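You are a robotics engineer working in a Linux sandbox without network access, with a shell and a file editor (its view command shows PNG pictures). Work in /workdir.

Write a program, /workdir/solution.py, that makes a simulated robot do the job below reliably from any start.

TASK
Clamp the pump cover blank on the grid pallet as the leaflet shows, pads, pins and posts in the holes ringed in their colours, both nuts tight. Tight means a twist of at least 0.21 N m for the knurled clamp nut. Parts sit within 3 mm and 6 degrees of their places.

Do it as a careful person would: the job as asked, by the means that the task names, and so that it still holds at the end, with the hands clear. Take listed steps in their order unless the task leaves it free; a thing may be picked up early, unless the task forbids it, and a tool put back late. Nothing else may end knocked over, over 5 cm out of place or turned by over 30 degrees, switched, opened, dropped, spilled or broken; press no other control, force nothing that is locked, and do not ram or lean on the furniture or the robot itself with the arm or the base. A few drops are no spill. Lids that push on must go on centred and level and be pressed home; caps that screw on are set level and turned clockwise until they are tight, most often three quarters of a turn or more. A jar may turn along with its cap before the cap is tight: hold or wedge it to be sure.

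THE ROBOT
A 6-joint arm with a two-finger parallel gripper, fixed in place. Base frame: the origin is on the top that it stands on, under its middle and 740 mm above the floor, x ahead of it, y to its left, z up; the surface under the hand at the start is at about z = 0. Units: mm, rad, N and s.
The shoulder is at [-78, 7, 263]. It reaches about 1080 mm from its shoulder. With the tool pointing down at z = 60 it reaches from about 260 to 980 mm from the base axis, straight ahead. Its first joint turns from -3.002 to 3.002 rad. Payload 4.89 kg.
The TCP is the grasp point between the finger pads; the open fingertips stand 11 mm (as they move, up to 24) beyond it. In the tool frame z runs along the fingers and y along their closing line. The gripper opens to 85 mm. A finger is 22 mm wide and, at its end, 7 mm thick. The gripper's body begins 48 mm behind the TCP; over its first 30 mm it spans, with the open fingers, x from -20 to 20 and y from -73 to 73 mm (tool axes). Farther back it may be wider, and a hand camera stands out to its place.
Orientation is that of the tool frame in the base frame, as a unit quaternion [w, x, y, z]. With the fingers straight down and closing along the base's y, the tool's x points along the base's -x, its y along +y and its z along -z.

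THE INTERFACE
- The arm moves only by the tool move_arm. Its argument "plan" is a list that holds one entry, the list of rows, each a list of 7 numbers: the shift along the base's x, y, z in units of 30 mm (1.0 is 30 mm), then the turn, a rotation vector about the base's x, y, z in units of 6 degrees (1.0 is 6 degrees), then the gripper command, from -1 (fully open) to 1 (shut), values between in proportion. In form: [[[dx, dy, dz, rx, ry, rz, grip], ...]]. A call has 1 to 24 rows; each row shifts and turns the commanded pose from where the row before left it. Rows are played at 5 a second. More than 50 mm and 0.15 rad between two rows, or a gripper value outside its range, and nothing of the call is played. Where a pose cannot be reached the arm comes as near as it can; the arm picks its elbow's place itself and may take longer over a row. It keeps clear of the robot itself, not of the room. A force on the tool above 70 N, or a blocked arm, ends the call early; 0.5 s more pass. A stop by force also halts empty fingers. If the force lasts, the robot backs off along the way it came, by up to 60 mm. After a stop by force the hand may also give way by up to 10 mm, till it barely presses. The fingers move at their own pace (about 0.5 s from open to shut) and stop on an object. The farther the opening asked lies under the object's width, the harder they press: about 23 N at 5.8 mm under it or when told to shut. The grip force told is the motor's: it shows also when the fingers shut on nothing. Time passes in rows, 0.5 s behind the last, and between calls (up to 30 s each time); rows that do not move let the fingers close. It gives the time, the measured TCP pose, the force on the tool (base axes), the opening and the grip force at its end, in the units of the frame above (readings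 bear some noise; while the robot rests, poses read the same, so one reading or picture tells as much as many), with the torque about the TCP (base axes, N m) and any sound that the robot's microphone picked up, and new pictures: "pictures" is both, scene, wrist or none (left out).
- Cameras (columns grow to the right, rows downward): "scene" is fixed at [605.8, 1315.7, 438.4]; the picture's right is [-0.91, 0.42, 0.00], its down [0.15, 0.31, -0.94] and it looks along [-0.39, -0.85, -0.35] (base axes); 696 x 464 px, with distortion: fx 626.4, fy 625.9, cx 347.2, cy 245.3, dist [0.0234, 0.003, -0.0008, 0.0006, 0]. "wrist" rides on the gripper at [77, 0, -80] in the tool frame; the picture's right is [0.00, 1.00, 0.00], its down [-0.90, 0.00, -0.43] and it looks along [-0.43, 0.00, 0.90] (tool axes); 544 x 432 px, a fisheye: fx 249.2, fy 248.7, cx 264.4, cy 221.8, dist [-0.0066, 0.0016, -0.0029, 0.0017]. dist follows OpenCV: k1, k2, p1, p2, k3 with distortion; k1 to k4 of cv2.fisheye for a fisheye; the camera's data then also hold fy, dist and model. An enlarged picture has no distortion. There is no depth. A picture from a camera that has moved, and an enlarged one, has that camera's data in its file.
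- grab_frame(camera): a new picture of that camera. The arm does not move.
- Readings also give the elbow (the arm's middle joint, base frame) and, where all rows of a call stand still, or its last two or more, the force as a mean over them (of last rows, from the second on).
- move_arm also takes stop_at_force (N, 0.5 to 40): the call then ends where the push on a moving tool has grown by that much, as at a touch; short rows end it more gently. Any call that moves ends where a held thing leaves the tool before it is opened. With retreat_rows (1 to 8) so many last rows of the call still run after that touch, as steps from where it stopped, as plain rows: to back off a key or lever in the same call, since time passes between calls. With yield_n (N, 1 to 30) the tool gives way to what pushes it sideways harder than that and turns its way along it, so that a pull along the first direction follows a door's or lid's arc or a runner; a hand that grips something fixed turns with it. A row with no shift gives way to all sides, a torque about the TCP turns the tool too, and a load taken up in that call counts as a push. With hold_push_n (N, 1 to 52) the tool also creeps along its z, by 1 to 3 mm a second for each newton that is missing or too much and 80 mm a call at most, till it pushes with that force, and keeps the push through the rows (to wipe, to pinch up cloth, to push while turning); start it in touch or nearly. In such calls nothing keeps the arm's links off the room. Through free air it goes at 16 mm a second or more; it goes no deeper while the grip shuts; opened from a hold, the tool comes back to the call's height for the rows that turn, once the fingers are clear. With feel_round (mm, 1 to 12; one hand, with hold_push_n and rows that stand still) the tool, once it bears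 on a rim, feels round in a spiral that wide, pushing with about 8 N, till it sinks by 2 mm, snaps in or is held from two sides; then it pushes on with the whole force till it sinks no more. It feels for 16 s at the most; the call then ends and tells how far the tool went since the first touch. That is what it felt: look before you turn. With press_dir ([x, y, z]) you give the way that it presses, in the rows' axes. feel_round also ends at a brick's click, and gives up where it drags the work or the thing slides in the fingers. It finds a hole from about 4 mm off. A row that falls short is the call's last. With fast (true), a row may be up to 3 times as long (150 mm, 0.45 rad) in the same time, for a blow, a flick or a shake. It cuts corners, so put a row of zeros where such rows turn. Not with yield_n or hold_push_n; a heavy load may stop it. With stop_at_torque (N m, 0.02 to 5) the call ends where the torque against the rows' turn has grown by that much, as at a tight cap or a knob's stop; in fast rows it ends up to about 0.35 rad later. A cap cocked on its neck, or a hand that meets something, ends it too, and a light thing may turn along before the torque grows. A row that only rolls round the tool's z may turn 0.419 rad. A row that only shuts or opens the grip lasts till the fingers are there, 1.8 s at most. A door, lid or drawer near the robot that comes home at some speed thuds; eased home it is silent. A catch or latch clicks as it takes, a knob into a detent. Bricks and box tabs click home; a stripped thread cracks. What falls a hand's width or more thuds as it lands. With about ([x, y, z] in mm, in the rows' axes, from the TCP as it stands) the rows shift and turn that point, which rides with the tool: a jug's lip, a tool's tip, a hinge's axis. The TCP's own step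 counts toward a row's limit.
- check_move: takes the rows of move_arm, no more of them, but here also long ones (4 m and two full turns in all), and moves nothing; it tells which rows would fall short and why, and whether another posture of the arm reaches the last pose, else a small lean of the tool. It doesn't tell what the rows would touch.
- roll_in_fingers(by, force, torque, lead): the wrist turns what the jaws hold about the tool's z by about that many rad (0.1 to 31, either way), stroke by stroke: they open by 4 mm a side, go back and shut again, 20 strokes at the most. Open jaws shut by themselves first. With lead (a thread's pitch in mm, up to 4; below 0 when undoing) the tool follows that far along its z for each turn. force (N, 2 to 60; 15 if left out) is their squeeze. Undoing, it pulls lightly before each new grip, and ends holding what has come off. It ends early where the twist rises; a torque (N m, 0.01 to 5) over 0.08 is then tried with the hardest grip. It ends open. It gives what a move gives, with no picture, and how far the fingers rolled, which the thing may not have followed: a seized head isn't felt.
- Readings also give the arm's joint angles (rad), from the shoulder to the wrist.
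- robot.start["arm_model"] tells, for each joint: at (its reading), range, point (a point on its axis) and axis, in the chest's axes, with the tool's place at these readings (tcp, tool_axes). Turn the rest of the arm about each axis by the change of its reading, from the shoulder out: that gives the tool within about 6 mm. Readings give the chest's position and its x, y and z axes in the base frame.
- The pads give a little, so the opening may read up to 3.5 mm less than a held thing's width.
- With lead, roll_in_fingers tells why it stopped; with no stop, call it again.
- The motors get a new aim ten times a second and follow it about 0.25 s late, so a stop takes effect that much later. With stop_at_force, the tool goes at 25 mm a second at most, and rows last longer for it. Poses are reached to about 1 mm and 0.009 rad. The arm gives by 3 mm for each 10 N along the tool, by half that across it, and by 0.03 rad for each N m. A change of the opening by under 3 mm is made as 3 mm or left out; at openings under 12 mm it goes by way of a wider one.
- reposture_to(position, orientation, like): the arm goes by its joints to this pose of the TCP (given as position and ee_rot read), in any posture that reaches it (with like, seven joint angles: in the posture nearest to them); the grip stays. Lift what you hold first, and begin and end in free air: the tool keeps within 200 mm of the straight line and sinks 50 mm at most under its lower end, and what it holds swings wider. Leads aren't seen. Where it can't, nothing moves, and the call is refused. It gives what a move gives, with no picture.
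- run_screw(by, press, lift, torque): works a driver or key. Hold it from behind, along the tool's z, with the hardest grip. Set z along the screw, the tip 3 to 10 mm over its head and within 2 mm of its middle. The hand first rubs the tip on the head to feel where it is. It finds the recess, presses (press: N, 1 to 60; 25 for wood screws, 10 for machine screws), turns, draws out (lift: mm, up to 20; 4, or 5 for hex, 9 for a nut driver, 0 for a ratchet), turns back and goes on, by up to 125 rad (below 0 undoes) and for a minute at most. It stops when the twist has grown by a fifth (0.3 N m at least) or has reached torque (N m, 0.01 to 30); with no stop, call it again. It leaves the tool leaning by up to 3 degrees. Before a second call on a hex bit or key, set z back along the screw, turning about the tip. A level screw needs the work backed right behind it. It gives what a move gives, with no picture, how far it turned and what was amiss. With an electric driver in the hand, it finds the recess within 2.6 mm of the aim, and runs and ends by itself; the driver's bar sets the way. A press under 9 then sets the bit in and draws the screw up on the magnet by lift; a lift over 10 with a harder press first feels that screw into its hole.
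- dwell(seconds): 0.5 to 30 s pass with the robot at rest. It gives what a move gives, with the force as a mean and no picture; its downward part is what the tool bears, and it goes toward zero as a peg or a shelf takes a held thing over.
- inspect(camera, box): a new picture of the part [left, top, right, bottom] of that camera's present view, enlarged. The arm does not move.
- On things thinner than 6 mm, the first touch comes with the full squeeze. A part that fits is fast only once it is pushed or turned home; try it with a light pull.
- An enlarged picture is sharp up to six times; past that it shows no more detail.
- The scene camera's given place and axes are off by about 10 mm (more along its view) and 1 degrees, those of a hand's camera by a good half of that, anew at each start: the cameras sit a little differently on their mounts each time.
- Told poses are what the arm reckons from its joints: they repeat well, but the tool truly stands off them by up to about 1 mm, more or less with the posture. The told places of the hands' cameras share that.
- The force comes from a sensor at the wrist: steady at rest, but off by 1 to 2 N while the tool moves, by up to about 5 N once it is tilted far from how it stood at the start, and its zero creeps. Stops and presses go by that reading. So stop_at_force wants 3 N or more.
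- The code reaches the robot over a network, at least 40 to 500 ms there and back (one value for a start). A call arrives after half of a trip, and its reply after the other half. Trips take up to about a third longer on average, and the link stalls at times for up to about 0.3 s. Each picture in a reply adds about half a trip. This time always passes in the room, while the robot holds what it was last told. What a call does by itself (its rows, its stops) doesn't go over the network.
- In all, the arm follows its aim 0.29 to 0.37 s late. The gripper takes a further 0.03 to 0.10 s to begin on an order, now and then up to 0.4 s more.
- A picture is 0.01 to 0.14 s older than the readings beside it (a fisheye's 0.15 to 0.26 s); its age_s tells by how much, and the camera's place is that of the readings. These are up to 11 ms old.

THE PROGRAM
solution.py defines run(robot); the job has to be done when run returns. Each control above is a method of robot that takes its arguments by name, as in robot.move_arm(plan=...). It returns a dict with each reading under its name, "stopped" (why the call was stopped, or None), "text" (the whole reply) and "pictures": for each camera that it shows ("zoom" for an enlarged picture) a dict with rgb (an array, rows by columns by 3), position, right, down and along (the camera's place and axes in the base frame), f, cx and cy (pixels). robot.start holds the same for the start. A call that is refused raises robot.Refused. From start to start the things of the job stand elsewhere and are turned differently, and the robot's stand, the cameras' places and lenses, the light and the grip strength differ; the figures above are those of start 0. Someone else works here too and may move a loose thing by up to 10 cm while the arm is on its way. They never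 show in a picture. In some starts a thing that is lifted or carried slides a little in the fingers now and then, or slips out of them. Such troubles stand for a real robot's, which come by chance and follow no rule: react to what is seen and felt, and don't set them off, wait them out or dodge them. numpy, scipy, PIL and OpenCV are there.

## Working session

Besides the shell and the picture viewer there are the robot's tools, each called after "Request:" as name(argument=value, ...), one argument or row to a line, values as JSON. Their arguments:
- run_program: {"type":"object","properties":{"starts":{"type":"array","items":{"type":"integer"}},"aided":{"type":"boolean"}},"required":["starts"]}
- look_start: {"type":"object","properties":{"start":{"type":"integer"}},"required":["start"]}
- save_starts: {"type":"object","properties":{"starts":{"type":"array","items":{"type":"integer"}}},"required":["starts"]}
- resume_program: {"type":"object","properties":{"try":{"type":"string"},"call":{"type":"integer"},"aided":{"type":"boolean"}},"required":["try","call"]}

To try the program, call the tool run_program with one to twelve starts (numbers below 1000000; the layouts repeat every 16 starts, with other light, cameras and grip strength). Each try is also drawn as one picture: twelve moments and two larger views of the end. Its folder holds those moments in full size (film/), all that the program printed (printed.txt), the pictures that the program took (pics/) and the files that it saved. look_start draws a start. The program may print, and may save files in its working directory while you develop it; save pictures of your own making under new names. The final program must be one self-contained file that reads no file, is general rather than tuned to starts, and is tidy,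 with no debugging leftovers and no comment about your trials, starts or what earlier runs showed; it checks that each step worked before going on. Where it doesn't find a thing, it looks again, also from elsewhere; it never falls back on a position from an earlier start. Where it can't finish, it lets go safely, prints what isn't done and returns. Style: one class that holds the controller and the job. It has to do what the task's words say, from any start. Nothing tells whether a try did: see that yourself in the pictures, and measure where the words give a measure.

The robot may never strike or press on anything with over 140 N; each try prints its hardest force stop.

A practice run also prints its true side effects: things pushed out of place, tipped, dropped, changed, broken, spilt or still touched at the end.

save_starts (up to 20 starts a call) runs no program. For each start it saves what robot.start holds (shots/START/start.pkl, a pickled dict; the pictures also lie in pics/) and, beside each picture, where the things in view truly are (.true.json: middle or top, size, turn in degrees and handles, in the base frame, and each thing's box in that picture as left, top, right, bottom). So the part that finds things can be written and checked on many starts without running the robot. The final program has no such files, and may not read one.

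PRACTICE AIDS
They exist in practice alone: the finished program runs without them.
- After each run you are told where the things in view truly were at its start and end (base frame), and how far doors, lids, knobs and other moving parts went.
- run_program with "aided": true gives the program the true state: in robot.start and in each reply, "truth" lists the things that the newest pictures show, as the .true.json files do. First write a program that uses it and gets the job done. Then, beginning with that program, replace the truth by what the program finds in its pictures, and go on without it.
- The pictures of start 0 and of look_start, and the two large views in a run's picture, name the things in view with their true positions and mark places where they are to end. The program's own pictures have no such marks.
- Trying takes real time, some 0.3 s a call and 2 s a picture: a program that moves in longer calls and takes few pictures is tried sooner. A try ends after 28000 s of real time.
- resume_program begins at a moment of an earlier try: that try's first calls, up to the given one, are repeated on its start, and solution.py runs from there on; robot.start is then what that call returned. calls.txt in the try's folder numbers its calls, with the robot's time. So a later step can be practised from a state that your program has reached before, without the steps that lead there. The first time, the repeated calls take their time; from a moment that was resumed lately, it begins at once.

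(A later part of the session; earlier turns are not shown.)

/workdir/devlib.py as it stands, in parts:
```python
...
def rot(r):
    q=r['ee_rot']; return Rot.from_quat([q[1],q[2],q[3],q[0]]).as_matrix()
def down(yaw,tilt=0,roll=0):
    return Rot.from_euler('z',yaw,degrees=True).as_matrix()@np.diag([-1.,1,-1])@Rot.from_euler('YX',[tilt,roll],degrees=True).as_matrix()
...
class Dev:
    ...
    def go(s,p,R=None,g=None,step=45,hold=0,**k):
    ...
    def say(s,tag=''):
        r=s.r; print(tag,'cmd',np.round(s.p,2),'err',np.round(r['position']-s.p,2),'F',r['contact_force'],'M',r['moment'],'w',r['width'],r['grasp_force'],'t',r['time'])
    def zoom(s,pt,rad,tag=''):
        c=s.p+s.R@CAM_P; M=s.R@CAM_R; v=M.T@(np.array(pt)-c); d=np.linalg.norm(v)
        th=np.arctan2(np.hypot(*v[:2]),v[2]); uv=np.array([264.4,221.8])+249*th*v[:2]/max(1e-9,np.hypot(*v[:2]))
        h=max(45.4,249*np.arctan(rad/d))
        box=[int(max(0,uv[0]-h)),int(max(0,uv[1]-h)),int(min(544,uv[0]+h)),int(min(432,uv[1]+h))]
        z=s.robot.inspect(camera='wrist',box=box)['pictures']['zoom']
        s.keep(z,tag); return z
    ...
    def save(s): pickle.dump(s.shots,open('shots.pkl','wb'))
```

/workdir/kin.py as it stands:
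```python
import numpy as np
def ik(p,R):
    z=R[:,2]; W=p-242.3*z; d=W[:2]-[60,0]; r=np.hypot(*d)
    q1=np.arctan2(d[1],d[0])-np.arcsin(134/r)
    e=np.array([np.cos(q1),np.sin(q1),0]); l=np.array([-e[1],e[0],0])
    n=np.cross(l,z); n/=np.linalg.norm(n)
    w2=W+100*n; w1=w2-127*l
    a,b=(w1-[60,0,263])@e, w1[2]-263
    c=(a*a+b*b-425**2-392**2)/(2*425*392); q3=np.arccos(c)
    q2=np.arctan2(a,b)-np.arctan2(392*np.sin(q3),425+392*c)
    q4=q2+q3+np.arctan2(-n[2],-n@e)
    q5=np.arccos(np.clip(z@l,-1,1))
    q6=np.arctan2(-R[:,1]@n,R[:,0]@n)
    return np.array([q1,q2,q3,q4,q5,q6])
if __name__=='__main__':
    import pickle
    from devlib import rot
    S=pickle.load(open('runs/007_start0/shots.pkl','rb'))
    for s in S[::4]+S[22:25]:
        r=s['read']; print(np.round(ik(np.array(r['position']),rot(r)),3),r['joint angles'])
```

View /workdir/t.png

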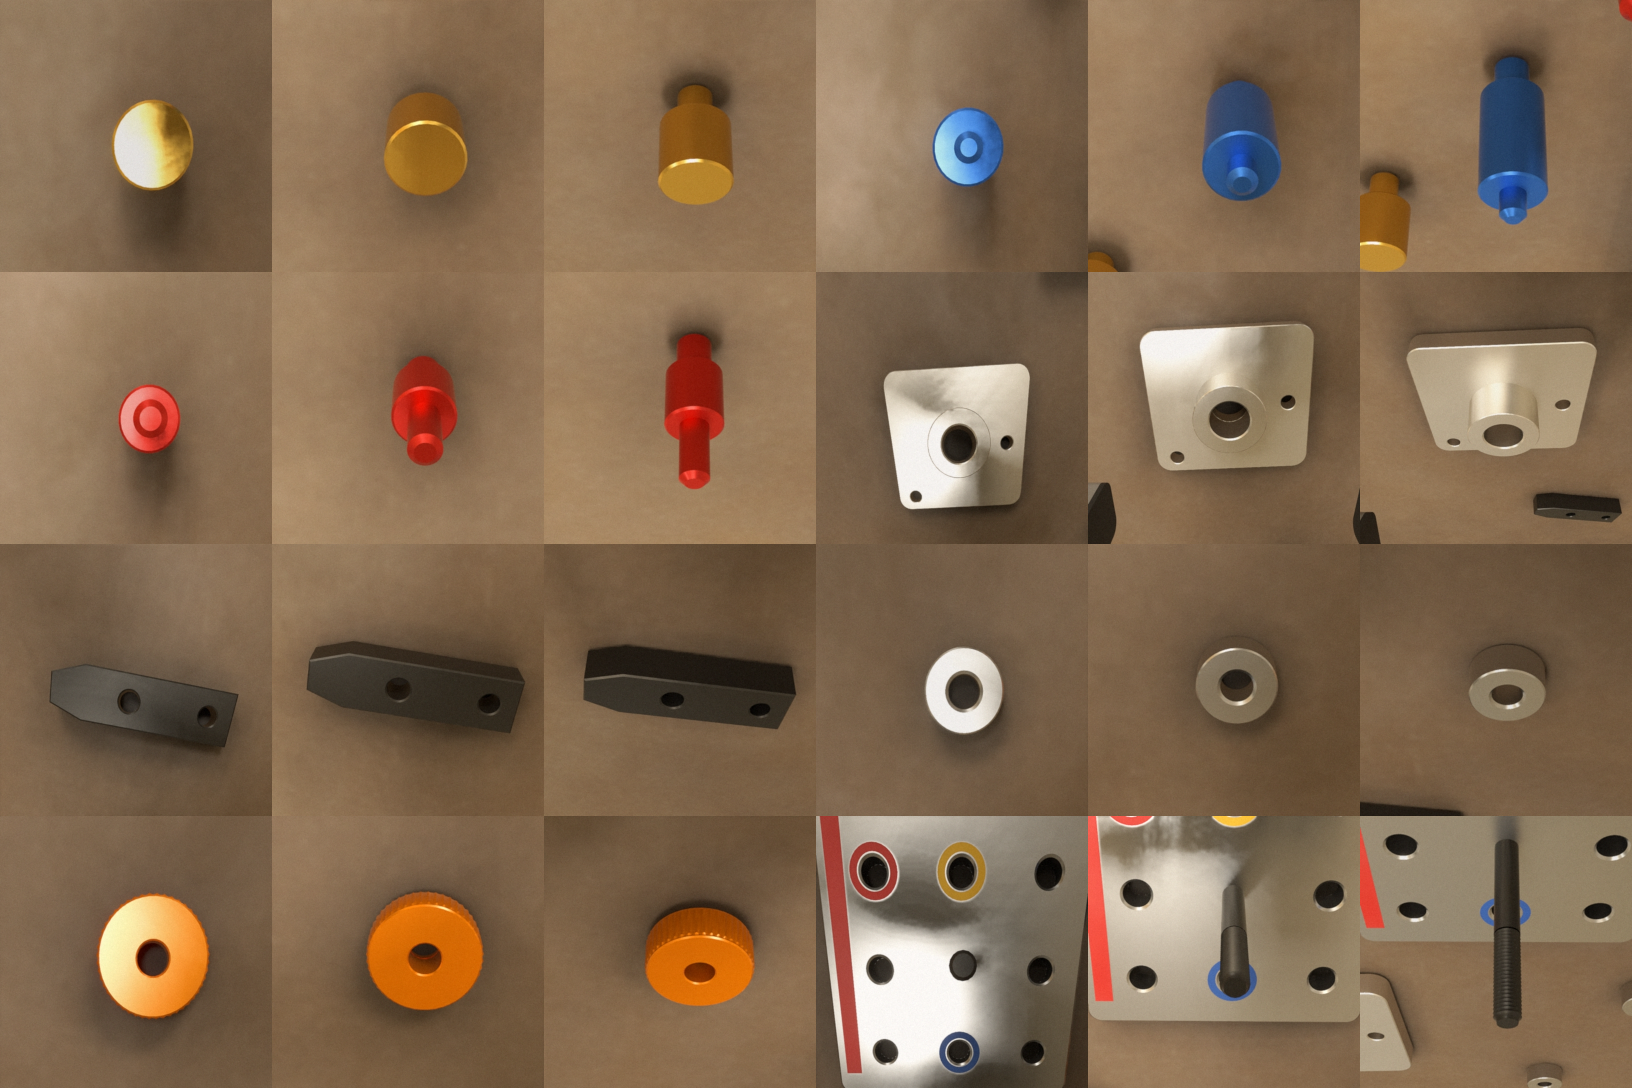

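View /workdir/t2.png

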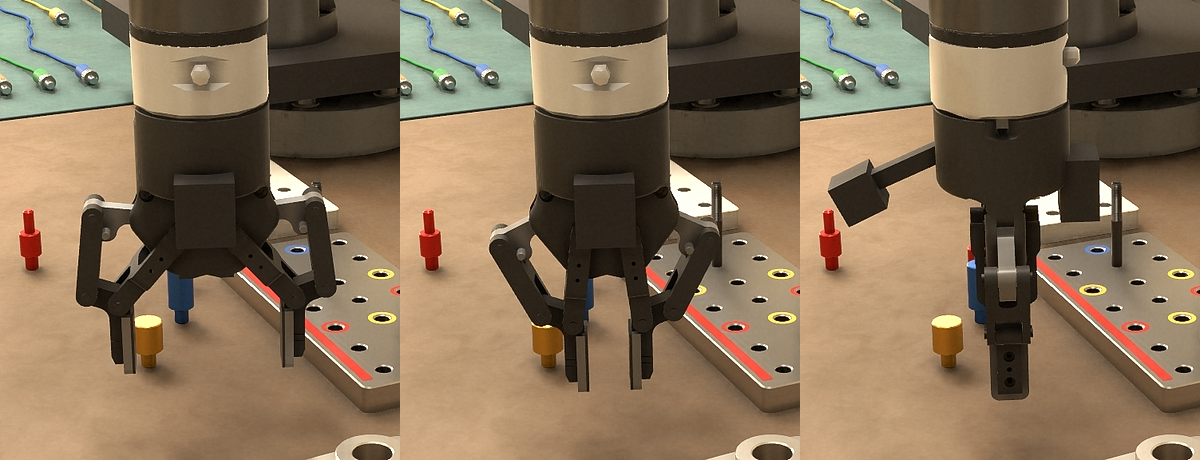

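```bash
cd /workdir
cat > vis0.py <<'EOF'
import numpy as np, cv2
from types import SimpleNamespace as NS
from scipy.spatial.transform import Rotation as Rot
from scipy.ndimage import gaussian_filter1d
def pose(p=(0,0,0),R=np.eye(3)):
    T=np.eye(4); T[:3,:3]=R; T[:3,3]=p; return T
def turn(*v): return Rot.from_rotvec(np.ravel(v)).as_matrix()
def apply(T,P): return P@T[:3,:3].T+T[:3,3]
def circle(r,x=0,y=0):
    a=np.linspace(0,2*np.pi,int(np.clip(4*r,24,64)),endpoint=False); N=np.c_[np.cos(a),np.sin(a)]
    return r*N+[x,y],N
def polygon(corners,trim=1,gap=2.5):
    P,N=[],[]; C=np.array(corners,float)
    for a,b in zip(C,np.roll(C,-1,0)):
        L=np.linalg.norm(b-a); t=(b-a)/L; s=np.linspace(trim,L-trim,int(L/gap)+1)
        P.append(a+s[:,None]*t); N.append(np.tile([t[1],-t[0]],(len(s),1)))
    return np.vstack(P),np.vstack(N)
def blocked(solids,P,eye):
    out=np.zeros(len(P),bool); D=eye-P; L=np.linalg.norm(D,axis=1); D/=L[:,None]
    for (Q,N),z0,z1 in solids:
        N3=np.vstack([np.c_[N,np.zeros(len(N))],[0,0,1],[0,0,-1]]); off=np.r_[(Q*N).sum(1),z1,-z0]-0.15
        gap=off-P@N3.T; rate=D@N3.T; t=gap/np.where(abs(rate)<1e-9,1e-9,rate)
        out|=np.where(rate<-1e-9,t,0).max(1).clip(0)<np.minimum(np.where(rate>=-1e-9,t,np.inf).min(1),L)
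    return out
def contour(shape,eye):
    P,T=[],[]
    for (Q,N),z0,z1 in shape.solids:
        front=((eye[:2]-Q)*N).sum(1)>0
        for z,cap in ((z0,eye[2]<z0),(z1,eye[2]>z1)):
            k=front|cap; P.append(np.c_[Q[k],np.full(k.sum(),z)]); T.append(np.c_[-N[k,1],N[k,0],np.zeros(k.sum())])
        for i in np.flatnonzero(front!=np.roll(front,1)):
            if N[i]@N[i-1]>0.9:
                z=np.arange(z0+1,z1-.5,1.5); j=i if abs((eye[:2]-Q[i])@N[i])<abs((eye[:2]-Q[i-1])@N[i-1]) else i-1
                P.append(np.c_[np.tile(Q[j],(len(z),1)),z]); T.append(np.tile([0,0,1.],(len(z),1)))
    for (Q,N),z in shape.marks:
        P.append(np.c_[Q,np.full(len(Q),z)]); T.append(np.c_[-N[:,1],N[:,0],np.zeros(len(Q))])
    P,T=np.vstack(P),np.vstack(T); k=~blocked(shape.solids,P,eye)
    return P[k],T[k]
def view(pic,he):
    u,_,vt=np.linalg.svd(np.array([pic['right'],pic['down'],pic['along']]).T)
    T=pose(pic['position'],u@vt)@pose(he[:3],turn(he[3:]))
    L=np.log(cv2.GaussianBlur(pic['rgb'].astype(np.float32),(0,0),.8)+20)
    F=np.dstack([L.mean(2),L[...,0]-L[...,1],L[...,1]-L[...,2]])
    return NS(T=T,f=pic['f'],c=np.array([pic['cx'],pic['cy']]),rgb=pic['rgb'],F=F)
def project(v,P):
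    V=(P-v.T[:3,3])@v.T[:3,:3]; return v.f*V[...,:2]/V[...,2:]+v.c
def edges(v,P,T,w):
    q=project(v,P); t=project(v,P+.05*T)-q; n=np.c_[t[:,1],-t[:,0]]/np.linalg.norm(t,axis=1)[:,None]
    s=np.arange(-w-1,w+1.01,.5); X=(q[:,None]+n[:,None]*s[:,None]).astype(np.float32)
    pr=sum(cv2.remap(v.F,X[...,0]+np.float32(k*n[:,1:]),X[...,1]-np.float32(k*n[:,:1]),cv2.INTER_LINEAR,borderMode=cv2.BORDER_REPLICATE) for k in (-1.5,0,1.5))/3
    g=2*np.linalg.norm(gaussian_filter1d(pr,1.5,axis=1,order=1,mode='nearest'),axis=2)
    pk=np.zeros_like(g); pk[:,1:-1]=np.where((g[:,1:-1]>=g[:,2:])&(g[:,1:-1]>g[:,:-2]),g[:,1:-1],0)
    b=(np.sqrt(pk)*np.exp(-.5*(s/w)**2)).argmax(1).clip(1,len(s)-2); r=np.arange(len(q))
    a0,a1,a2=g[r,b-1],g[r,b],g[r,b+1]
    return q,n,s[b]+.25*np.clip((a0-a2)/(a0-2*a1+a2-1e-9),-1,1),pk[r,b]
EOF
cat > meas.py <<'EOF'
import pickle,sys
from vis0 import *
from scipy.optimize import least_squares
np.set_printoptions(suppress=True,linewidth=200,precision=2)
S=pickle.load(open('runs/008_start0/shots.pkl','rb'))
he=np.array([-3.18,1.91,1.72,.0063,-.0021,-.0046])
def rect(a,b,x=0,y=0,trim=1): return polygon([(x-a,y-b),(x+a,y-b),(x+a,y+b),(x-a,y+b)],trim)
def rr(a,b,x,y,r):
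    P,N=rect(a,b,x,y,r); return P,N
M={
'pad':([331,452,0,0],[5,12,10,32],lambda d:NS(solids=[(circle(d[0]),0,d[1]),(circle(d[2]),d[1],d[3])],marks=[])),
'post':([287,395,0,0],[5,12,9,44,3.5,50],lambda d:NS(solids=[(circle(d[0]),0,d[1]),(circle(d[2]),d[1],d[3]),(circle(d[4]),d[3],d[5])],marks=[(circle(2),52)])),
'pin':([356,253,0,0],[5,12,8,30,4,46.5],lambda d:NS(solids=[(circle(d[0]),0,d[1]),(circle(d[2]),d[1],d[3]),(circle(d[4]),d[3],d[5])],marks=[(circle(2.5),48)])),
'blank':([278,673,0,np.radians(93)],[45,48,12,0,0,18,34,10,0,35,35,-35,4.5],lambda d:NS(solids=[(rr(d[0],d[1],0,0,8),0,d[2]),(circle(d[5],d[3],d[4]),d[2],d[6])],marks=[(circle(d[7],d[3],d[4]),d[6]),(circle(d[12],d[8],d[9]),d[2]),(circle(d[12],d[10],d[11]),d[2])])),
'arm':([206,821,0,np.radians(170)],[40,11,26,6,16,7,-28,4.8,4.5],lambda d:NS(solids=[(polygon([(-d[0],-d[1]),(d[2],-d[1]),(d[0],-d[3]),(d[0],d[3]),(d[2],d[1]),(-d[0],d[1])])  ,0,d[4])],marks=[(circle(d[7],d[5]),d[4]),(circle(d[8],d[6]),d[4])])),
'washer':([148,741,0,0],[10.5,10,5],lambda d:NS(solids=[(circle(d[0]),0,d[1])],marks=[(circle(d[2]),d[1])])),
'nut':([48,732,0,0],[14.3,14,4.2],lambda d:NS(solids=[(circle(d[0]),0,d[1])],marks=[(circle(d[2]),d[1])])),
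}
out=[]
for k,(p,d,mk) in M.items():
    V=[view(s['pic'],he) for s in S if s['tag']==k]
    if k=='arm' and len(sys.argv)>1: p[3]+=np.pi
    x=np.r_[p,d].astype(float); x0=x.copy()
    def geo(x,v):
        T=pose(x[:3],turn(0,0,x[3])); P,Tn=contour(mk(x[4:]),apply(np.linalg.inv(T),v.T[:3,3])); return apply(T,P),Tn@T[:3,:3].T
    from scipy.spatial import cKDTree
    for it,w in enumerate((14,10,8,6,4,3,3,3)):
        obs=[]
        for v in V:
            P,Tn=geo(x,v); q,n,o,g=edges(v,P,Tn,w); kk=g>.015; obs.append(((q+n*o[:,None])[kk],n[kk],P[kk],Tn[kk]))
        def res(x):
            R=[]
            for v,(e,n,P0,T0) in zip(V,obs):
                P,Tn=geo(x,v); i=cKDTree(np.c_[P,5*Tn]).query(np.c_[P0,5*T0])[1]
                q=project(v,P[i]); t=project(v,P[i]+.05*Tn[i])-q; nn=np.c_[t[:,1],-t[:,0]]/np.linalg.norm(t,axis=1)[:,None]
                R.append(((q-e)*nn).sum(1))
            return np.r_[np.concatenate(R),(x-x0)*np.r_[.01,.01,.3,.01,np.full(len(d),30 if it<2 else .05)]]
        def jac(x):
            return np.array([(res(x+h)-res(x-h))/2/h.sum() for h in np.diag(np.r_[.02,.02,.02,.0005,np.full(len(d),.02)])]).T
        r=least_squares(res,x,jac,loss='soft_l1',f_scale=1,max_nfev=5); x=r.x
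    print(k,x[:3],round(np.degrees(x[3]),1),x[4:],np.median(abs(r.fun)))
    for v in V[1:]:
        im=v.rgb[...,::-1].copy()
        for q in project(v,geo(x,v)[0]): cv2.circle(im,(int(q[0]*16),int(q[1]*16)),20,(0,255,0),-1,cv2.LINE_AA,4)
        c=project(v,x[:3]+[0,0,15]).astype(int).clip(190,354); out.append(im[c[1]-190:c[1]+190,c[0]-190:c[0]+190])
out+=[out[0]*0]*2
cv2.imwrite('t.png',np.vstack([np.hstack(out[i:i+4]) for i in range(0,16,4)]))
EOF
python3 meas.py
```

```text
pad [329.73 451.63   1.61] 10.2 [ 4.91 11.52  9.91 30.61] 0.35710728486408105
post [285.96 394.75   0.82] 37.5 [ 4.82 12.03  8.95 43.42  3.49 50.45] 0.7359745755009227
pin [355.13 252.76   0.92] 8.2 [ 4.66 12.17  7.94 29.29  3.95 46.39] 0.9227570109069309
blank [277.09 672.15   1.49] 93.1 [ 45.09  47.95  10.57  -0.1   -0.01  19.83  32.69  10.83  -0.08  34.99  34.93 -35.08   4.22] 0.5732778927674136
arm [205.99 820.79   0.95] 170.1 [ 40.03  10.92  10.82  11.04  14.87   7.95 -27.47   4.64   4.64] 0.5711422178654614
washer [147.72 740.18  -0.05] 9.0 [10.88  9.87  4.41] 0.910626132485277
nut [ 46.98 730.94   3.25] -179.6 [15.01 10.42  4.32] 0.7875105887651175
```

View /workdir/t.png

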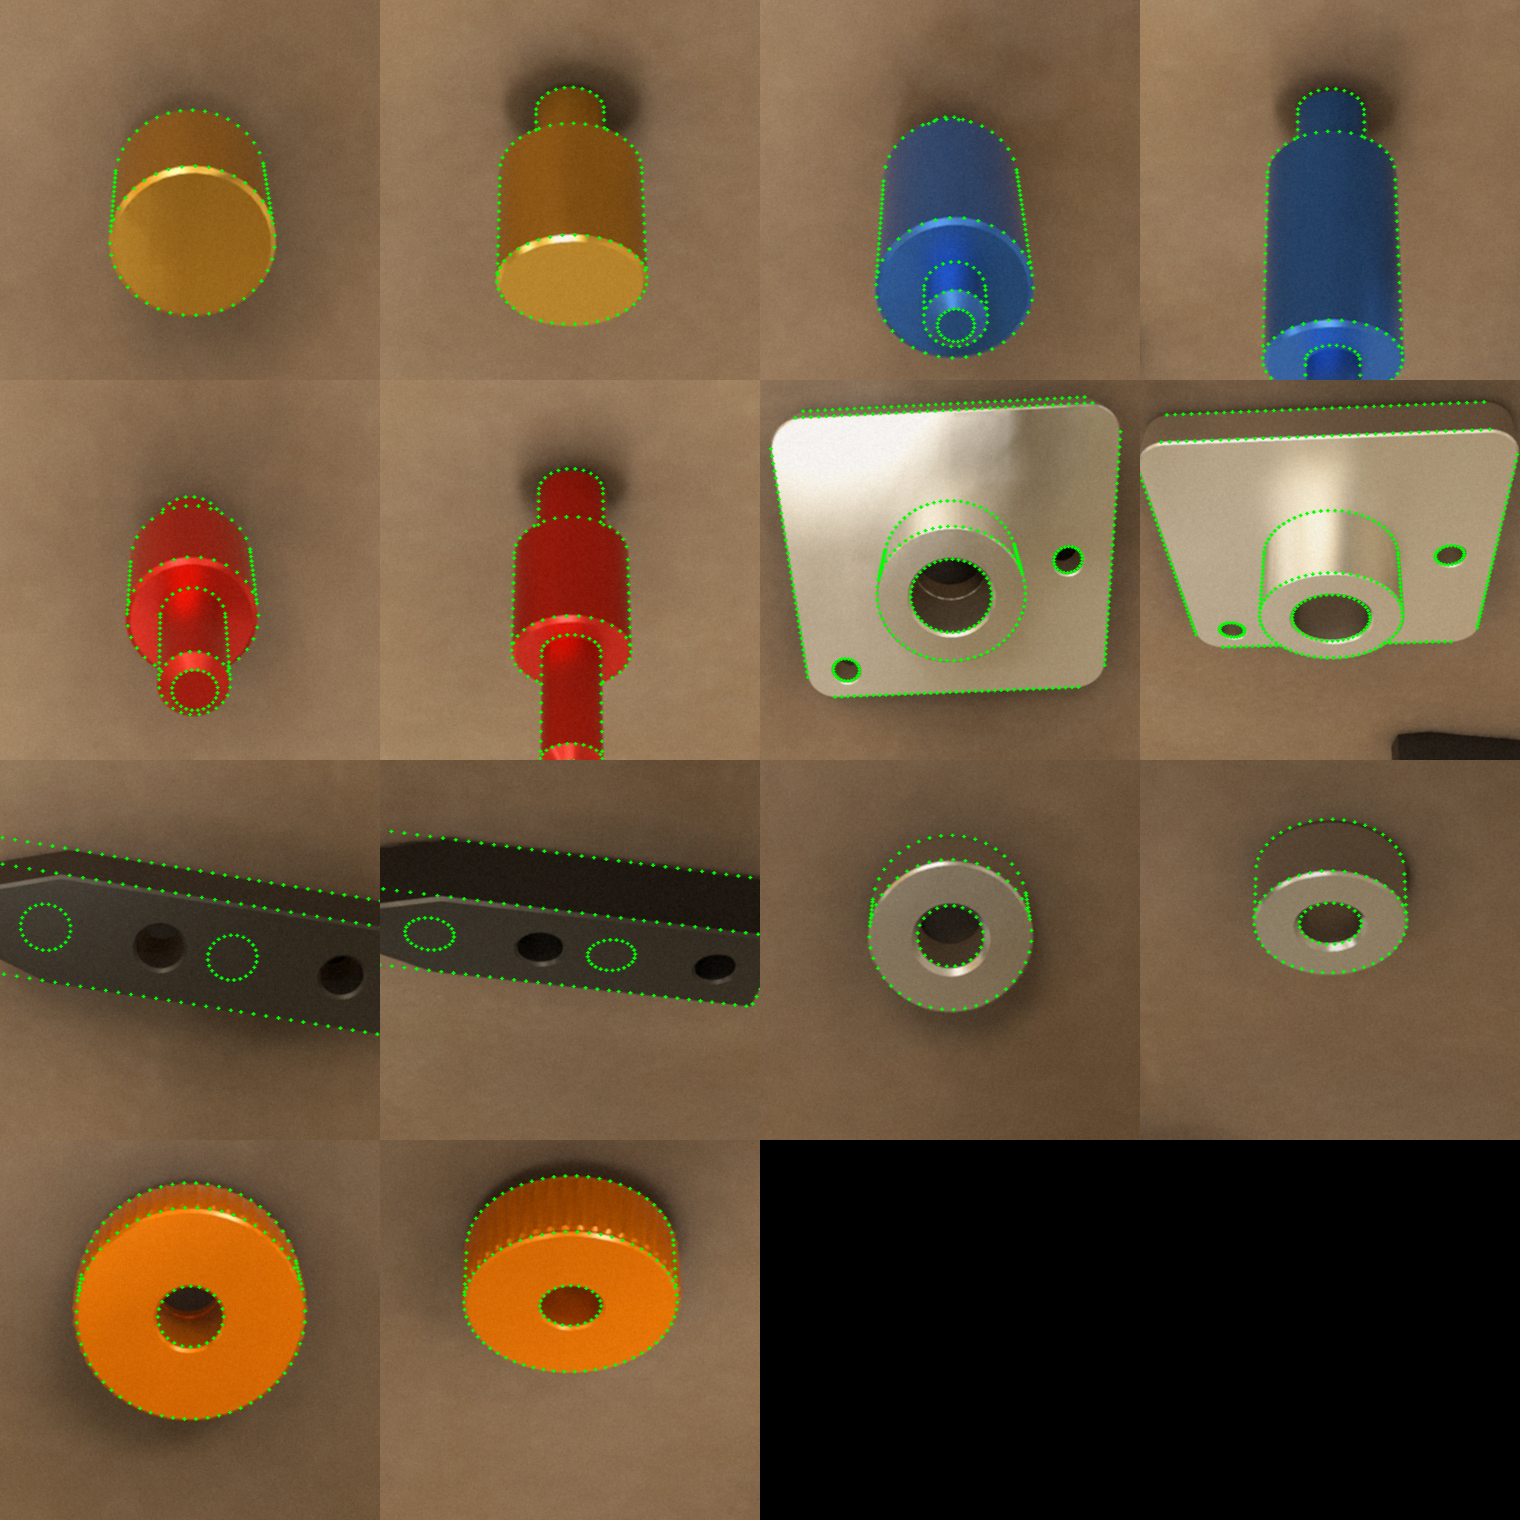

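```bash
cd /workdir; python3 meas.py flip | grep arm
cat > solution.py <<'EOF'
import sys; sys.path.insert(0,'/workdir')
from devlib import *
def G(w): return float(np.clip(1-w/42.5,-1,1))
def run(robot):
    d=Dev(robot); A=np.array
    def rel(v,g=None,step=45,hold=0,**k):
        d.p=A(d.r['position']); d.go(d.p+v,g=g,step=step,hold=hold,**k)
    def fine(p,R,n=2):
        for i in range(n):
            d.p=A(d.r['position']); d.R=rot(d.r); d.go(p,R)
            if np.abs(d.r['position']-A(p)).max()<.35: break
    d.go([178,450,330],down(0)); d.go([330,560,150],down(90),G(28)); d.go([330,560,36])
    rel([0,0,-16],step=1,stop_at_force=4); d.say('touch'); print(d.r['text'])
    rel([0,0,20]); 
    tgt=A([330,560,60.]); d.p=A(d.r['position']); d.go(tgt)
    for mode in (0,1):
      for i in range(6):
        tgt=tgt+[3.3,1.7,0]
        out=[]
        for j in range(3):
            e=tgt-d.r['position']
            rows=[[0,0,8/30,0,0,0,d.g],list(e*[1,1,0]/30)+[0,0,0,d.g],[0,0,(e[2]-8)/30,0,0,0,d.g]] if mode else [list(e/30)+[0,0,0,d.g]]
            d.r=robot.move_arm(plan=[rows]); out.append(np.round(d.r['position']-tgt,1).tolist())
        print(mode,out)
    C=A([174.5,449.43,18.3]); hole=lambda i,j:C+A([-35.05*j,35.05*i,0])
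    def pick(xy,yaw,w,tipz,tag):
        R=down(yaw); d.p=A(d.r['position']); d.R=rot(d.r)
        d.go(np.r_[xy,140],R,G(w+12)); fine(np.r_[xy,tipz+24+35],R); fine(np.r_[xy,tipz+24],R,1); d.say('at '+tag)
        z=d.r['position'][2]
        rel([0,0,0],g=1,hold=2); d.say('grip'); rel([0,0,140-z],step=25); d.say('lift')
        return z
    def put(p,yaw,z,drop,w,tag):
        R=down(yaw); d.p=A(d.r['position']); d.R=rot(d.r)
        d.go(np.r_[p[:2],140],R); fine(np.r_[p[:2],z+drop+4],R,3); d.say('hover'); d.zoom(d.p+[0,0,-28],45 if w<35 else 80,tag)
        rel([0,0,-drop-4-4],step=2,stop_at_force=8); d.say('in: seat z %.1f'%z); print('  ',[l for l in d.r['text'].split('\n') if l.split(':')[0] not in ('time','position','ee_rot','contact_force','moment','width','grasp_force','joint angles','elbow','chest position','chest axes') and 'joints allow' not in l])
        if tag=='nut': return
        rel([0,0,0],g=G(w+8),hold=2); d.say('open'); rel([0,0,140-z],step=25)
    for xy,yaw,h in (((329.73,451.63),90,(-1,1)),((86,406.5),90,(1,0)),((-10,407.5),180,(-1,-1))):
        z=pick(xy,yaw,20,16,'pad'); put(hole(*h),90,z+6,12,20,'pad')
    for xy,yaw,h in (((355.13,252.76),90,(0,1)),((264,329.5),90,(1,-1))):
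        z=pick(xy,yaw,16,16,'pin'); put(hole(*h),90,z+6,12,16,'pin')
    z=pick((277.05,672.15),93.1,40,17,'blank'); put(hole(0,0),90,z+38,16,40,'blank')
    for xy,yaw,h in (((285.96,394.75),90,(-3,0)),((84,490.5),90,(3,0))):
        z=pick(xy,yaw,18,24,'post'); put(hole(*h),90,z+6,12,18,'post')
    d.save()
EOF
```

```text
arm [206.02 820.82   0.95] 350.2 [ 40.06  10.96  25.89   5.97  14.85   6.08 -29.     4.62   4.03] 0.5414918700570579
```

Request:
run_program(
  starts=[0],
  aided=true,
)

```text
start 0: the program ran to its end; ended at 215 s after 150 calls; force stops 0; side effects: none; picture: runs/009_start0/film.png
truly, at the start (base frame, mm): rest pad middle [331.0, 452.0, 16.0], turned 111.0 degrees; rest pad middle [87.0, 407.0, 16.0], turned 93.0 degrees; rest pad middle [-9.0, 408.0, 16.0], turned -173.0 degrees; locating pin middle [356.0, 253.0, 24.0], turned -84.0 degrees; locating pin middle [265.0, 330.0, 24.0], turned 139.0 degrees; heel post middle [85.0, 491.0, 26.0], turned 0.0 degrees; heel post middle [287.0, 395.0, 26.0], turned 129.0 degrees; pump cover blank middle [278.0, 673.0, 17.0], turned 93.0 degrees; clamp arm middle [206.0, 821.0, 8.0], turned 170.0 degrees; thick washer middle [105.0, 641.0, 5.0], turned 89.0 degrees; clamp arm middle [-69.0, 734.0, 8.0], turned 157.0 degrees; thick washer middle [148.0, 741.0, 5.0], turned 32.0 degrees; knurled clamp nut middle [48.0, 732.0, 7.0], turned -123.0 degrees; knurled clamp nut middle [50.0, 572.0, 7.0], turned 159.0 degrees; pallet leaflet middle [-155.0, 469.0, 133.0], turned 94.0 degrees; grid pallet middle [178.0, 450.0, 42.0], turned 90.0 degrees
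truly, at the end (base frame, mm): rest pad middle [175.0, 485.0, 22.0], turned 93.0 degrees; rest pad middle [210.0, 415.0, 22.0], turned 97.0 degrees; locating pin middle [140.0, 450.0, 30.0], turned -84.0 degrees; locating pin middle [210.0, 485.0, 30.0], turned 145.0 degrees; heel post middle [175.0, 555.0, 32.0], turned 0.0 degrees; heel post middle [175.0, 345.0, 32.0], turned 128.0 degrees; pump cover blank middle [174.0, 450.0, 55.0], turned 90.0 degrees; clamp arm middle [206.0, 821.0, 8.0], turned 170.0 degrees; thick washer middle [105.0, 641.0, 5.0], turned 89.0 degrees; clamp arm middle [-69.0, 734.0, 8.0], turned 157.0 degrees; thick washer middle [148.0, 741.0, 5.0], turned 32.0 degrees; knurled clamp nut middle [48.0, 732.0, 7.0], turned -123.0 degrees; knurled clamp nut middle [50.0, 572.0, 7.0], turned 159.0 degrees; grid pallet middle [178.0, 450.0, 42.0], turned 90.0 degrees; pallet leaflet middle [-155.0, 469.0, 133.0], turned 94.0 degrees; pin holder middle [150.0, 190.0, 9.0], turned 90.0 degrees
d in row 12: the force on the tool changed by as much as was asked; the commanded pose now lies on the row's line, as far along as the tool got
in: seat z 79.1 cmd [174.3 449.5  79.8] err [0. 0. 0.] F [-0.3, -0.7, -2.5] M [0.1, -0.07, 0.03] w 38.4 23.0 t 173.9
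   ["stopped in row 12: the force on the tool changed by as much as was asked; the commanded pose now lies on the row's line, as far along as the tool got"]
open cmd [174.3 449.5  79.8] err [0.1 0.  0. ] F [-0.5, -0.7, 0.4] M [0.1, -0.06, 0.02] w 48.4 0.0 t 175.6
at post cmd [285.96 394.75  48.  ] err [-0.66  0.05  0.7 ] F [-0.7, 0.3, 0.4] M [-0.05, -0.11, 0.01] w 30.4 0.1 t 181.8
grip cmd [285.3 394.8  48.7] err [-0.1 -0.1  0.1] F [0.4, -0.2, 1.0] M [0.02, 0.04, 0.02] w 18.0 22.9 t 183.4
lift cmd [285.2 394.7 140.1] err [-0.5 -0.6  0.1] F [0.1, -0.3, -0.4] M [0.03, 0.01, -0.01] w 18.0 23.2 t 185.1
hover cmd [174.5  344.28  70.7 ] err [ 0.4   0.22 -0.3 ] F [0.2, -0.2, -0.1] M [0.02, 0.01, 0.01] w 18.0 23.0 t 189.9
STOP stopped in row 10: the force on the tool changed by as much as was asked; the commanded pose now lies on the row's line, as far along as the tool got
in: seat z 54.7 cmd [174.4 344.3  55. ] err [0. 0. 0.] F [0.1, -0.2, 1.2] M [0.06, -0.04, 0.01] w 18.0 23.0 t 193.0
   ["stopped in row 10: the force on the tool changed by as much as was asked; the commanded pose now lies on the row's line, as far along as the tool got"]
open cmd [174.4 344.3  55. ] err [0. 0. 0.] F [-0.1, -0.4, 0.7] M [0.05, -0.02, 0.02] w 26.8 0.1 t 194.7
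at post cmd [ 84.  490.5  48. ] err [-0.3 -0.1  0.2] F [0.0, -0.6, 0.6] M [0.08, -0.01, 0.03] w 29.6 0.1 t 201.3
grip cmd [ 83.7 490.4  48.2] err [ 0.  -0.1 -0.2] F [0.0, -0.5, 0.4] M [0.07, -0.02, 0.03] w 18.0 22.8 t 202.9
lift cmd [ 83.7 490.3 139.8] err [0.  0.  0.5] F [0.0, -0.8, -0.7] M [0.12, 0.01, 0.0] w 18.0 22.6 t 204.6
hover cmd [174.5  554.58  70.2 ] err [-0.3   0.12 -0.1 ] F [0.1, 0.1, 0.0] M [-0.02, 0.01, 0.02] w 18.0 23.1 t 209.3
STOP stopped in row 6: the force on the tool changed by as much as was asked; the commanded pose now lies on the row's line, as far along as the tool got
in: seat z 54.2 cmd [175.1 553.8  64.1] err [0. 0. 0.] F [0.3, -1.0, -0.6] M [-0.01, 0.02, 0.0] w 18.0 22.8 t 211.7
   ["stopped in row 6: the force on the tool changed by as much as was asked; the commanded pose now lies on the row's line, as far along as the tool got"]
open cmd [175.1 553.8  64.1] err [-1.1  0.5 -0.2] F [0.0, -0.7, 0.0] M [0.09, 0.0, 0.01] w 26.8 0.0 t 213.3
```

```bash
cd /workdir; grep -v -e STOP -e '^   \[' -e '^lift' -e '^open' runs/009_start0/printed.txt | grep -v -e ^joint -e ^elbow -e ^chest | head -56 | cut -c1-170; python3 -c "
import pickle,numpy as np,cv2
S=pickle.load(open('runs/009_start0/shots.pkl','rb'))
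ims=[cv2.resize(s['pic']['rgb'][...,::-1],(380,380),interpolation=cv2.INTER_AREA) for s in S]
cv2.imwrite('t.png',np.vstack([np.hstack(ims[i:i+4]) for i in range(0,len(ims),4)]))
"
```

```text
touch cmd [330.  560.5  23.2] err [0. 0. 0.] F [-0.3, 0.4, 0.7] M [-0.06, -0.04, 0.02] w 28.0 0.0 t 10.8
time: 10.8
position: [330.0, 560.5, 23.2]
ee_rot: [-0.001, 0.708, -0.706, -0.001]
contact_force: [-0.3, 0.4, 0.7]
moment: [-0.06, -0.04, 0.02]
width: 28.0
grasp_force: 0.0
stopped in row 16: the force on the tool changed by as much as was asked; the commanded pose now lies on the row's line, as far along as the tool got
0 [[0.7, -0.1, -0.7], [-0.4, 0.2, 0.7], [0.4, -0.2, -0.7]]
0 [[0.0, 0.1, 0.3], [0.1, 0.1, 0.3], [0.1, 0.1, 0.3]]
0 [[-0.5, -0.4, -0.7], [0.1, 0.6, 0.1], [0.1, 0.6, 0.1]]
0 [[0.2, -0.5, 0.2], [0.2, -0.6, 0.3], [-0.5, 0.7, -0.8]]
0 [[-0.2, -0.7, -0.1], [0.4, 0.5, -0.2], [-0.2, -0.4, 1.0]]
0 [[-0.4, 0.2, -0.4], [0.6, -0.3, -0.5], [-0.3, -0.0, 0.7]]
1 [[0.4, 0.5, 0.0], [-0.0, -0.0, -0.4], [-0.0, -0.0, 0.1]]
1 [[-0.2, -0.0, -0.3], [-0.2, -0.1, 0.7], [-0.5, -0.2, -0.6]]
1 [[0.3, -0.0, 0.1], [0.1, -0.1, 0.4], [0.1, -0.0, 0.1]]
1 [[-0.2, 0.3, -0.3], [0.8, 0.3, 0.3], [-0.5, -0.7, -0.2]]
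1 [[-0.4, 0.3, 0.2], [0.7, -0.2, -0.1], [-0.4, 0.3, -0.3]]
1 [[0.2, -0.2, 0.0], [0.1, -0.2, 0.0], [-0.1, -0.1, 0.5]]
at pad cmd [329.73 451.63  40.  ] err [ 0.37 -0.73 -0.2 ] F [0.4, -0.3, 0.6] M [0.04, 0.05, 0.02] w 32.0 0.2 t 62.6
grip cmd [330.1 450.9  39.8] err [ 0.  -0.2 -0.1] F [0.4, -0.3, 0.6] M [0.05, 0.03, 0.01] w 20.0 22.5 t 64.3
hover cmd [139.45 414.38  61.8 ] err [ 0.55 -0.28 -0.1 ] F [0.2, 0.1, -0.2] M [-0.01, 0.02, 0.01] w 20.0 22.9 t 71.3
in: seat z 45.8 cmd [140.1 414.   45.9] err [0. 0. 0.] F [0.9, -0.7, 1.7] M [-0.02, 0.04, 0.03] w 20.0 22.4 t 74.4
at pad cmd [ 86.  406.5  40. ] err [-0.6 -0.7  0.4] F [0.1, 0.2, 0.6] M [-0.03, 0.01, 0.01] w 32.0 0.1 t 82.3
grip cmd [ 85.4 405.8  40.4] err [0.1 0.  0.1] F [0.2, 0.2, 0.8] M [-0.02, -0.01, 0.02] w 20.0 22.9 t 84.1
hover cmd [174.5  484.48  62.4 ] err [-0.6  -0.28 -0.4 ] F [0.1, -0.4, -0.3] M [0.05, 0.01, 0.02] w 20.0 23.6 t 91.0
in: seat z 46.4 cmd [175.1 483.7  46.5] err [0. 0. 0.] F [0.1, -0.8, 0.6] M [0.07, -0.05, 0.02] w 20.0 22.6 t 94.1
at pad cmd [-10.  407.5  40. ] err [ 0.2 -0.2  0.5] F [0.1, -0.2, 0.9] M [0.03, 0.02, 0.02] w 32.0 0.0 t 103.0
grip cmd [ -9.8 407.3  40.5] err [ 0.   0.2 -0.2] F [-0.3, 0.0, 0.6] M [0.01, -0.04, 0.01] w 19.6 23.0 t 104.6
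hover cmd [209.55 414.38  62.5 ] err [ 0.35 -0.48 -0.3 ] F [0.3, -0.1, -0.4] M [0.01, 0.05, 0.02] w 19.6 22.6 t 112.9
in: seat z 46.5 cmd [210.  415.4  46.4] err [0. 0. 0.] F [0.3, 0.3, 1.5] M [0.0, 0.02, 0.02] w 19.6 22.5 t 116.3
at pin cmd [355.13 252.76  40.  ] err [-0.03 -0.06 -0.2 ] F [-0.2, 0.3, 0.3] M [-0.05, -0.03, 0.02] w 27.6 0.0 t 123.7
grip cmd [355.1 252.7  39.8] err [-0.1 -0.1  0.1] F [-0.4, 0.4, 0.5] M [-0.05, -0.07, 0.02] w 16.0 22.6 t 125.3
hover cmd [139.45 449.43  61.8 ] err [ 0.05 -0.23 -0.2 ] F [-0.1, -0.5, 0.6] M [0.06, -0.01, 0.02] w 16.0 23.0 t 131.9
in: seat z 45.8 cmd [139.9 449.2  45.9] err [0. 0. 0.] F [0.5, 0.1, 1.5] M [0.0, 0.06, 0.01] w 16.0 22.5 t 135.1
at pin cmd [264.  329.5  40. ] err [-0.4  0.   0.6] F [0.3, -0.3, 0.8] M [0.04, 0.05, 0.02] w 27.6 0.0 t 143.5
grip cmd [263.6 329.5  40.6] err [-0.1 -0.1  0. ] F [0.1, -0.5, 0.9] M [0.07, 0.02, 0.02] w 16.0 23.0 t 145.1
hover cmd [209.55 484.48  62.6 ] err [-0.05 -0.18  0.2 ] F [0.4, 0.1, 0.2] M [-0.02, 0.06, 0.01] w 16.0 22.6 t 150.9
in: seat z 46.6 cmd [210.1 484.3  56.1] err [0. 0. 0.] F [0.2, -0.7, 0.0] M [-0.04, -0.08, 0.02] w 16.0 22.7 t 153.2
at blank cmd [277.05 672.15  41.  ] err [ 0.25 -0.05  0.1 ] F [-0.2, -0.2, 0.4] M [0.03, -0.03, 0.02] w 51.6 0.1 t 161.7
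grip cmd [277.3 672.1  41.1] err [-0.4  0.4  0.5] F [-1.2, -0.5, -0.4] M [0.04, -0.16, 0.02] w 38.4 23.0 t 163.4
hover cmd [174.5  449.43  99.1 ] err [ 0.4  -0.63  0.2 ] F [-0.3, 0.1, -3.0] M [-0.02, -0.05, 0.01] w 38.4 22.9 t 170.3
in: seat z 79.1 cmd [174.3 449.5  79.8] err [0. 0. 0.] F [-0.3, -0.7, -2.5] M [0.1, -0.07, 0.03] w 38.4 23.0 t 173.9
at post cmd [285.96 394.75  48.  ] err [-0.66  0.05  0.7 ] F [-0.7, 0.3, 0.4] M [-0.05, -0.11, 0.01] w 30.4 0.1 t 181.8
grip cmd [285.3 394.8  48.7] err [-0.1 -0.1  0.1] F [0.4, -0.2, 1.0] M [0.02, 0.04, 0.02] w 18.0 22.9 t 183.4
hover cmd [174.5  344.28  70.7 ] err [ 0.4   0.22 -0.3 ] F [0.2, -0.2, -0.1] M [0.02, 0.01, 0.01] w 18.0 23.0 t 189.9
in: seat z 54.7 cmd [174.4 344.3  55. ] err [0. 0. 0.] F [0.1, -0.2, 1.2] M [0.06, -0.04, 0.01] w 18.0 23.0 t 193.0
at post cmd [ 84.  490.5  48. ] err [-0.3 -0.1  0.2] F [0.0, -0.6, 0.6] M [0.08, -0.01, 0.03] w 29.6 0.1 t 201.3
grip cmd [ 83.7 490.4  48.2] err [ 0.  -0.1 -0.2] F [0.0, -0.5, 0.4] M [0.07, -0.02, 0.03] w 18.0 22.8 t 202.9
hover cmd [174.5  554.58  70.2 ] err [-0.3   0.12 -0.1 ] F [0.1, 0.1, 0.0] M [-0.02, 0.01, 0.02] w 18.0 23.1 t 209.3
in: seat z 54.2 cmd [175.1 553.8  64.1] err [0. 0. 0.] F [0.3, -1.0, -0.6] M [-0.01, 0.02, 0.0] w 18.0 22.8 t 211.7
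```

View /workdir/t.png

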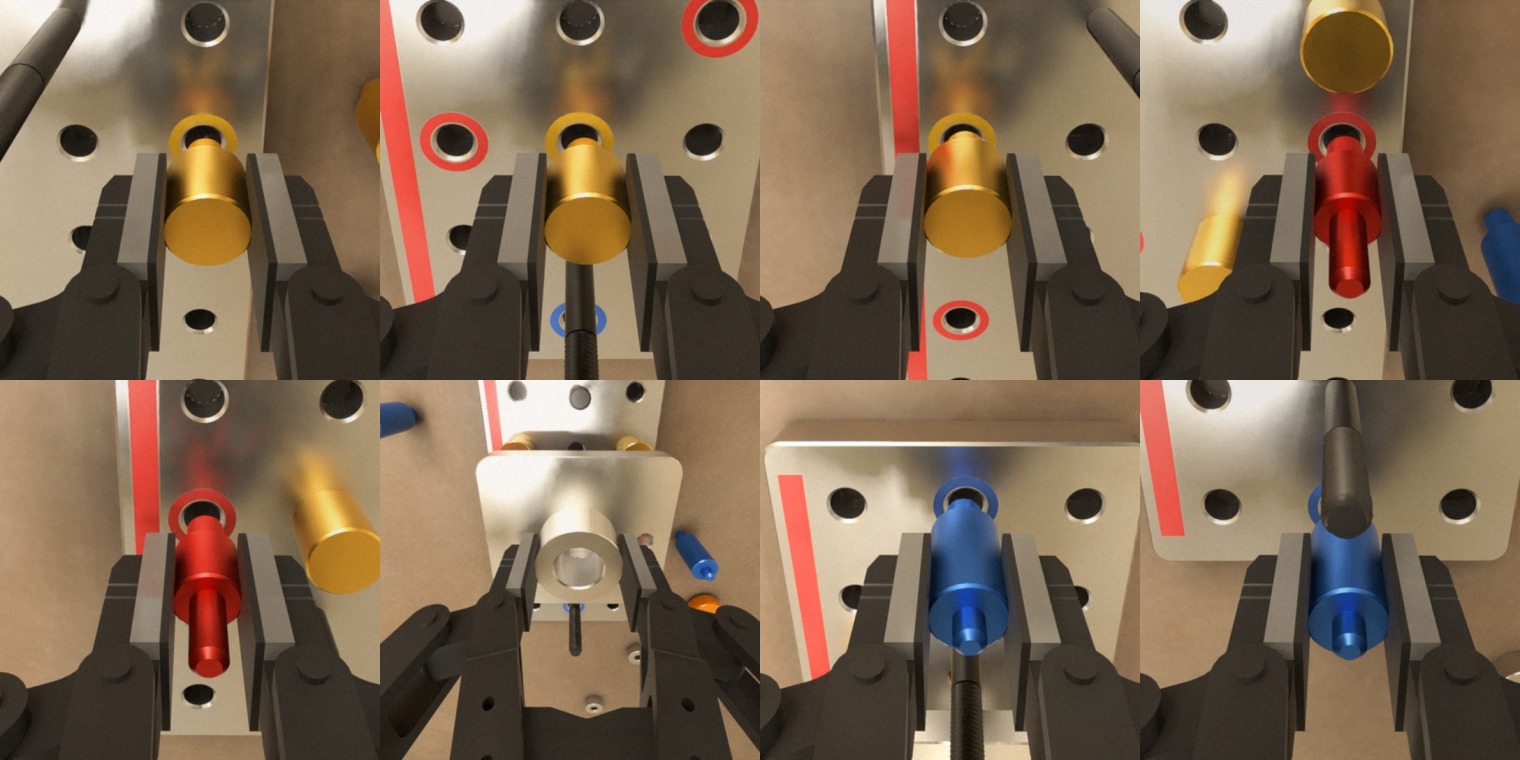

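```bash
cd /workdir
cat > solution.py <<'EOF'
import sys; sys.path.insert(0,'/workdir')
from devlib import *
def G(w): return float(np.clip(1-w/42.5,-1,1))
def run(robot):
    d=Dev(robot); A=np.array; d.g=G(28)
    def extra(): print('  ',[l for l in d.r['text'].split('\n') if l.split(':')[0] not in ('time','position','ee_rot','contact_force','moment','width','grasp_force','joint angles','elbow','chest position','chest axes') and 'joints allow' not in l])
    def rel(v,g=None,step=45,hold=0,**k):
        d.p=A(d.r['position']); d.go(d.p+v,g=g,step=step,hold=hold,**k)
    def fine(p,R,n=2):
        for i in range(n):
            d.p=A(d.r['position']); d.R=rot(d.r); d.go(p,R)
            if np.abs(d.r['position']-A(p)).max()<.35: break
    C=A([174.9,449.6,18.3]); hole=lambda i,j:C+A([-35.05*j,35.05*i,0])
    def pick(xy,yaw,w,tipz,tag):
        R=down(yaw); d.p=A(d.r['position']); d.R=rot(d.r)
        d.go(np.r_[xy,150],R,G(w+12)); fine(np.r_[xy,tipz+23.2+35],R); fine(np.r_[xy,tipz+23.2],R,1)
        z=d.r['position'][2]
        rel([0,0,0],g=1,hold=2); d.say('grip '+tag); rel([0,0,150-z],step=25)
        return z
    def put(p,yaw,z,drop,w,tag):
        R=down(yaw); d.p=A(d.r['position']); d.R=rot(d.r)
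        d.go(np.r_[p[:2],150],R); fine(np.r_[p[:2],z+drop+4],R,3); d.say('hover'); d.zoom(d.p+[0,0,-20],60 if tag=='arm' else 30,tag)
        for k in range(3):
            rel([0,0,z-4-d.r['position'][2]],step=2,stop_at_force=8); d.say('in: seat z %.1f'%z)
            if d.r['position'][2]<z+1.5 or tag=='nut': break
        if tag=='nut':
            d.r=robot.move_arm(plan=[[[0]*6+[1]]*4],hold_push_n=4); d.say('push'); extra()
            d.r=robot.move_arm(plan=[[[0,0,0,0,0,-2,1]]*10],hold_push_n=4); d.say('turn'); extra()
            for k in range(4):
                d.r=robot.roll_in_fingers(by=20,force=20,torque=0.3,lead=1.25); d.say('roll'); extra(); print(d.r['joint angles'])
                d.R=rot(d.r); d.p=A(d.r['position']); d.zoom(d.p+[0,0,-20],30,tag)
                if 'twist' in d.r['text'] or 'tight' in d.r['text']: break
        rel([0,0,0],g=G(w+8),hold=2); rel([0,0,150-z],step=25)
    e=A([np.cos(np.radians(350.2)),np.sin(np.radians(350.2))])
    z=pick(A([206.02,820.82]),170.2,22,3,'arm'); put(hole(2,0)+[0,6,0],90,z+50,34,22,'arm')
    z=pick(A([-69.7,733.6]),157,22,3,'arm'); put(hole(-2,0)+[0,-6,0],270,z+50,34,22,'arm')
    z=pick(A([147.72,740.18]),90,22,2,'washer'); put(hole(2,0),90,z+66,18,22,'washer')
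    z=pick(A([104.3,640.4]),90,22,2,'washer'); put(hole(-2,0),90,z+66,18,22,'washer')
    z=pick(A([46.98,730.94]),90,30,3,'nut'); put(hole(2,0),90,z+76,8,30,'nut')
    d.save()
EOF
```

```text
(no output)
```

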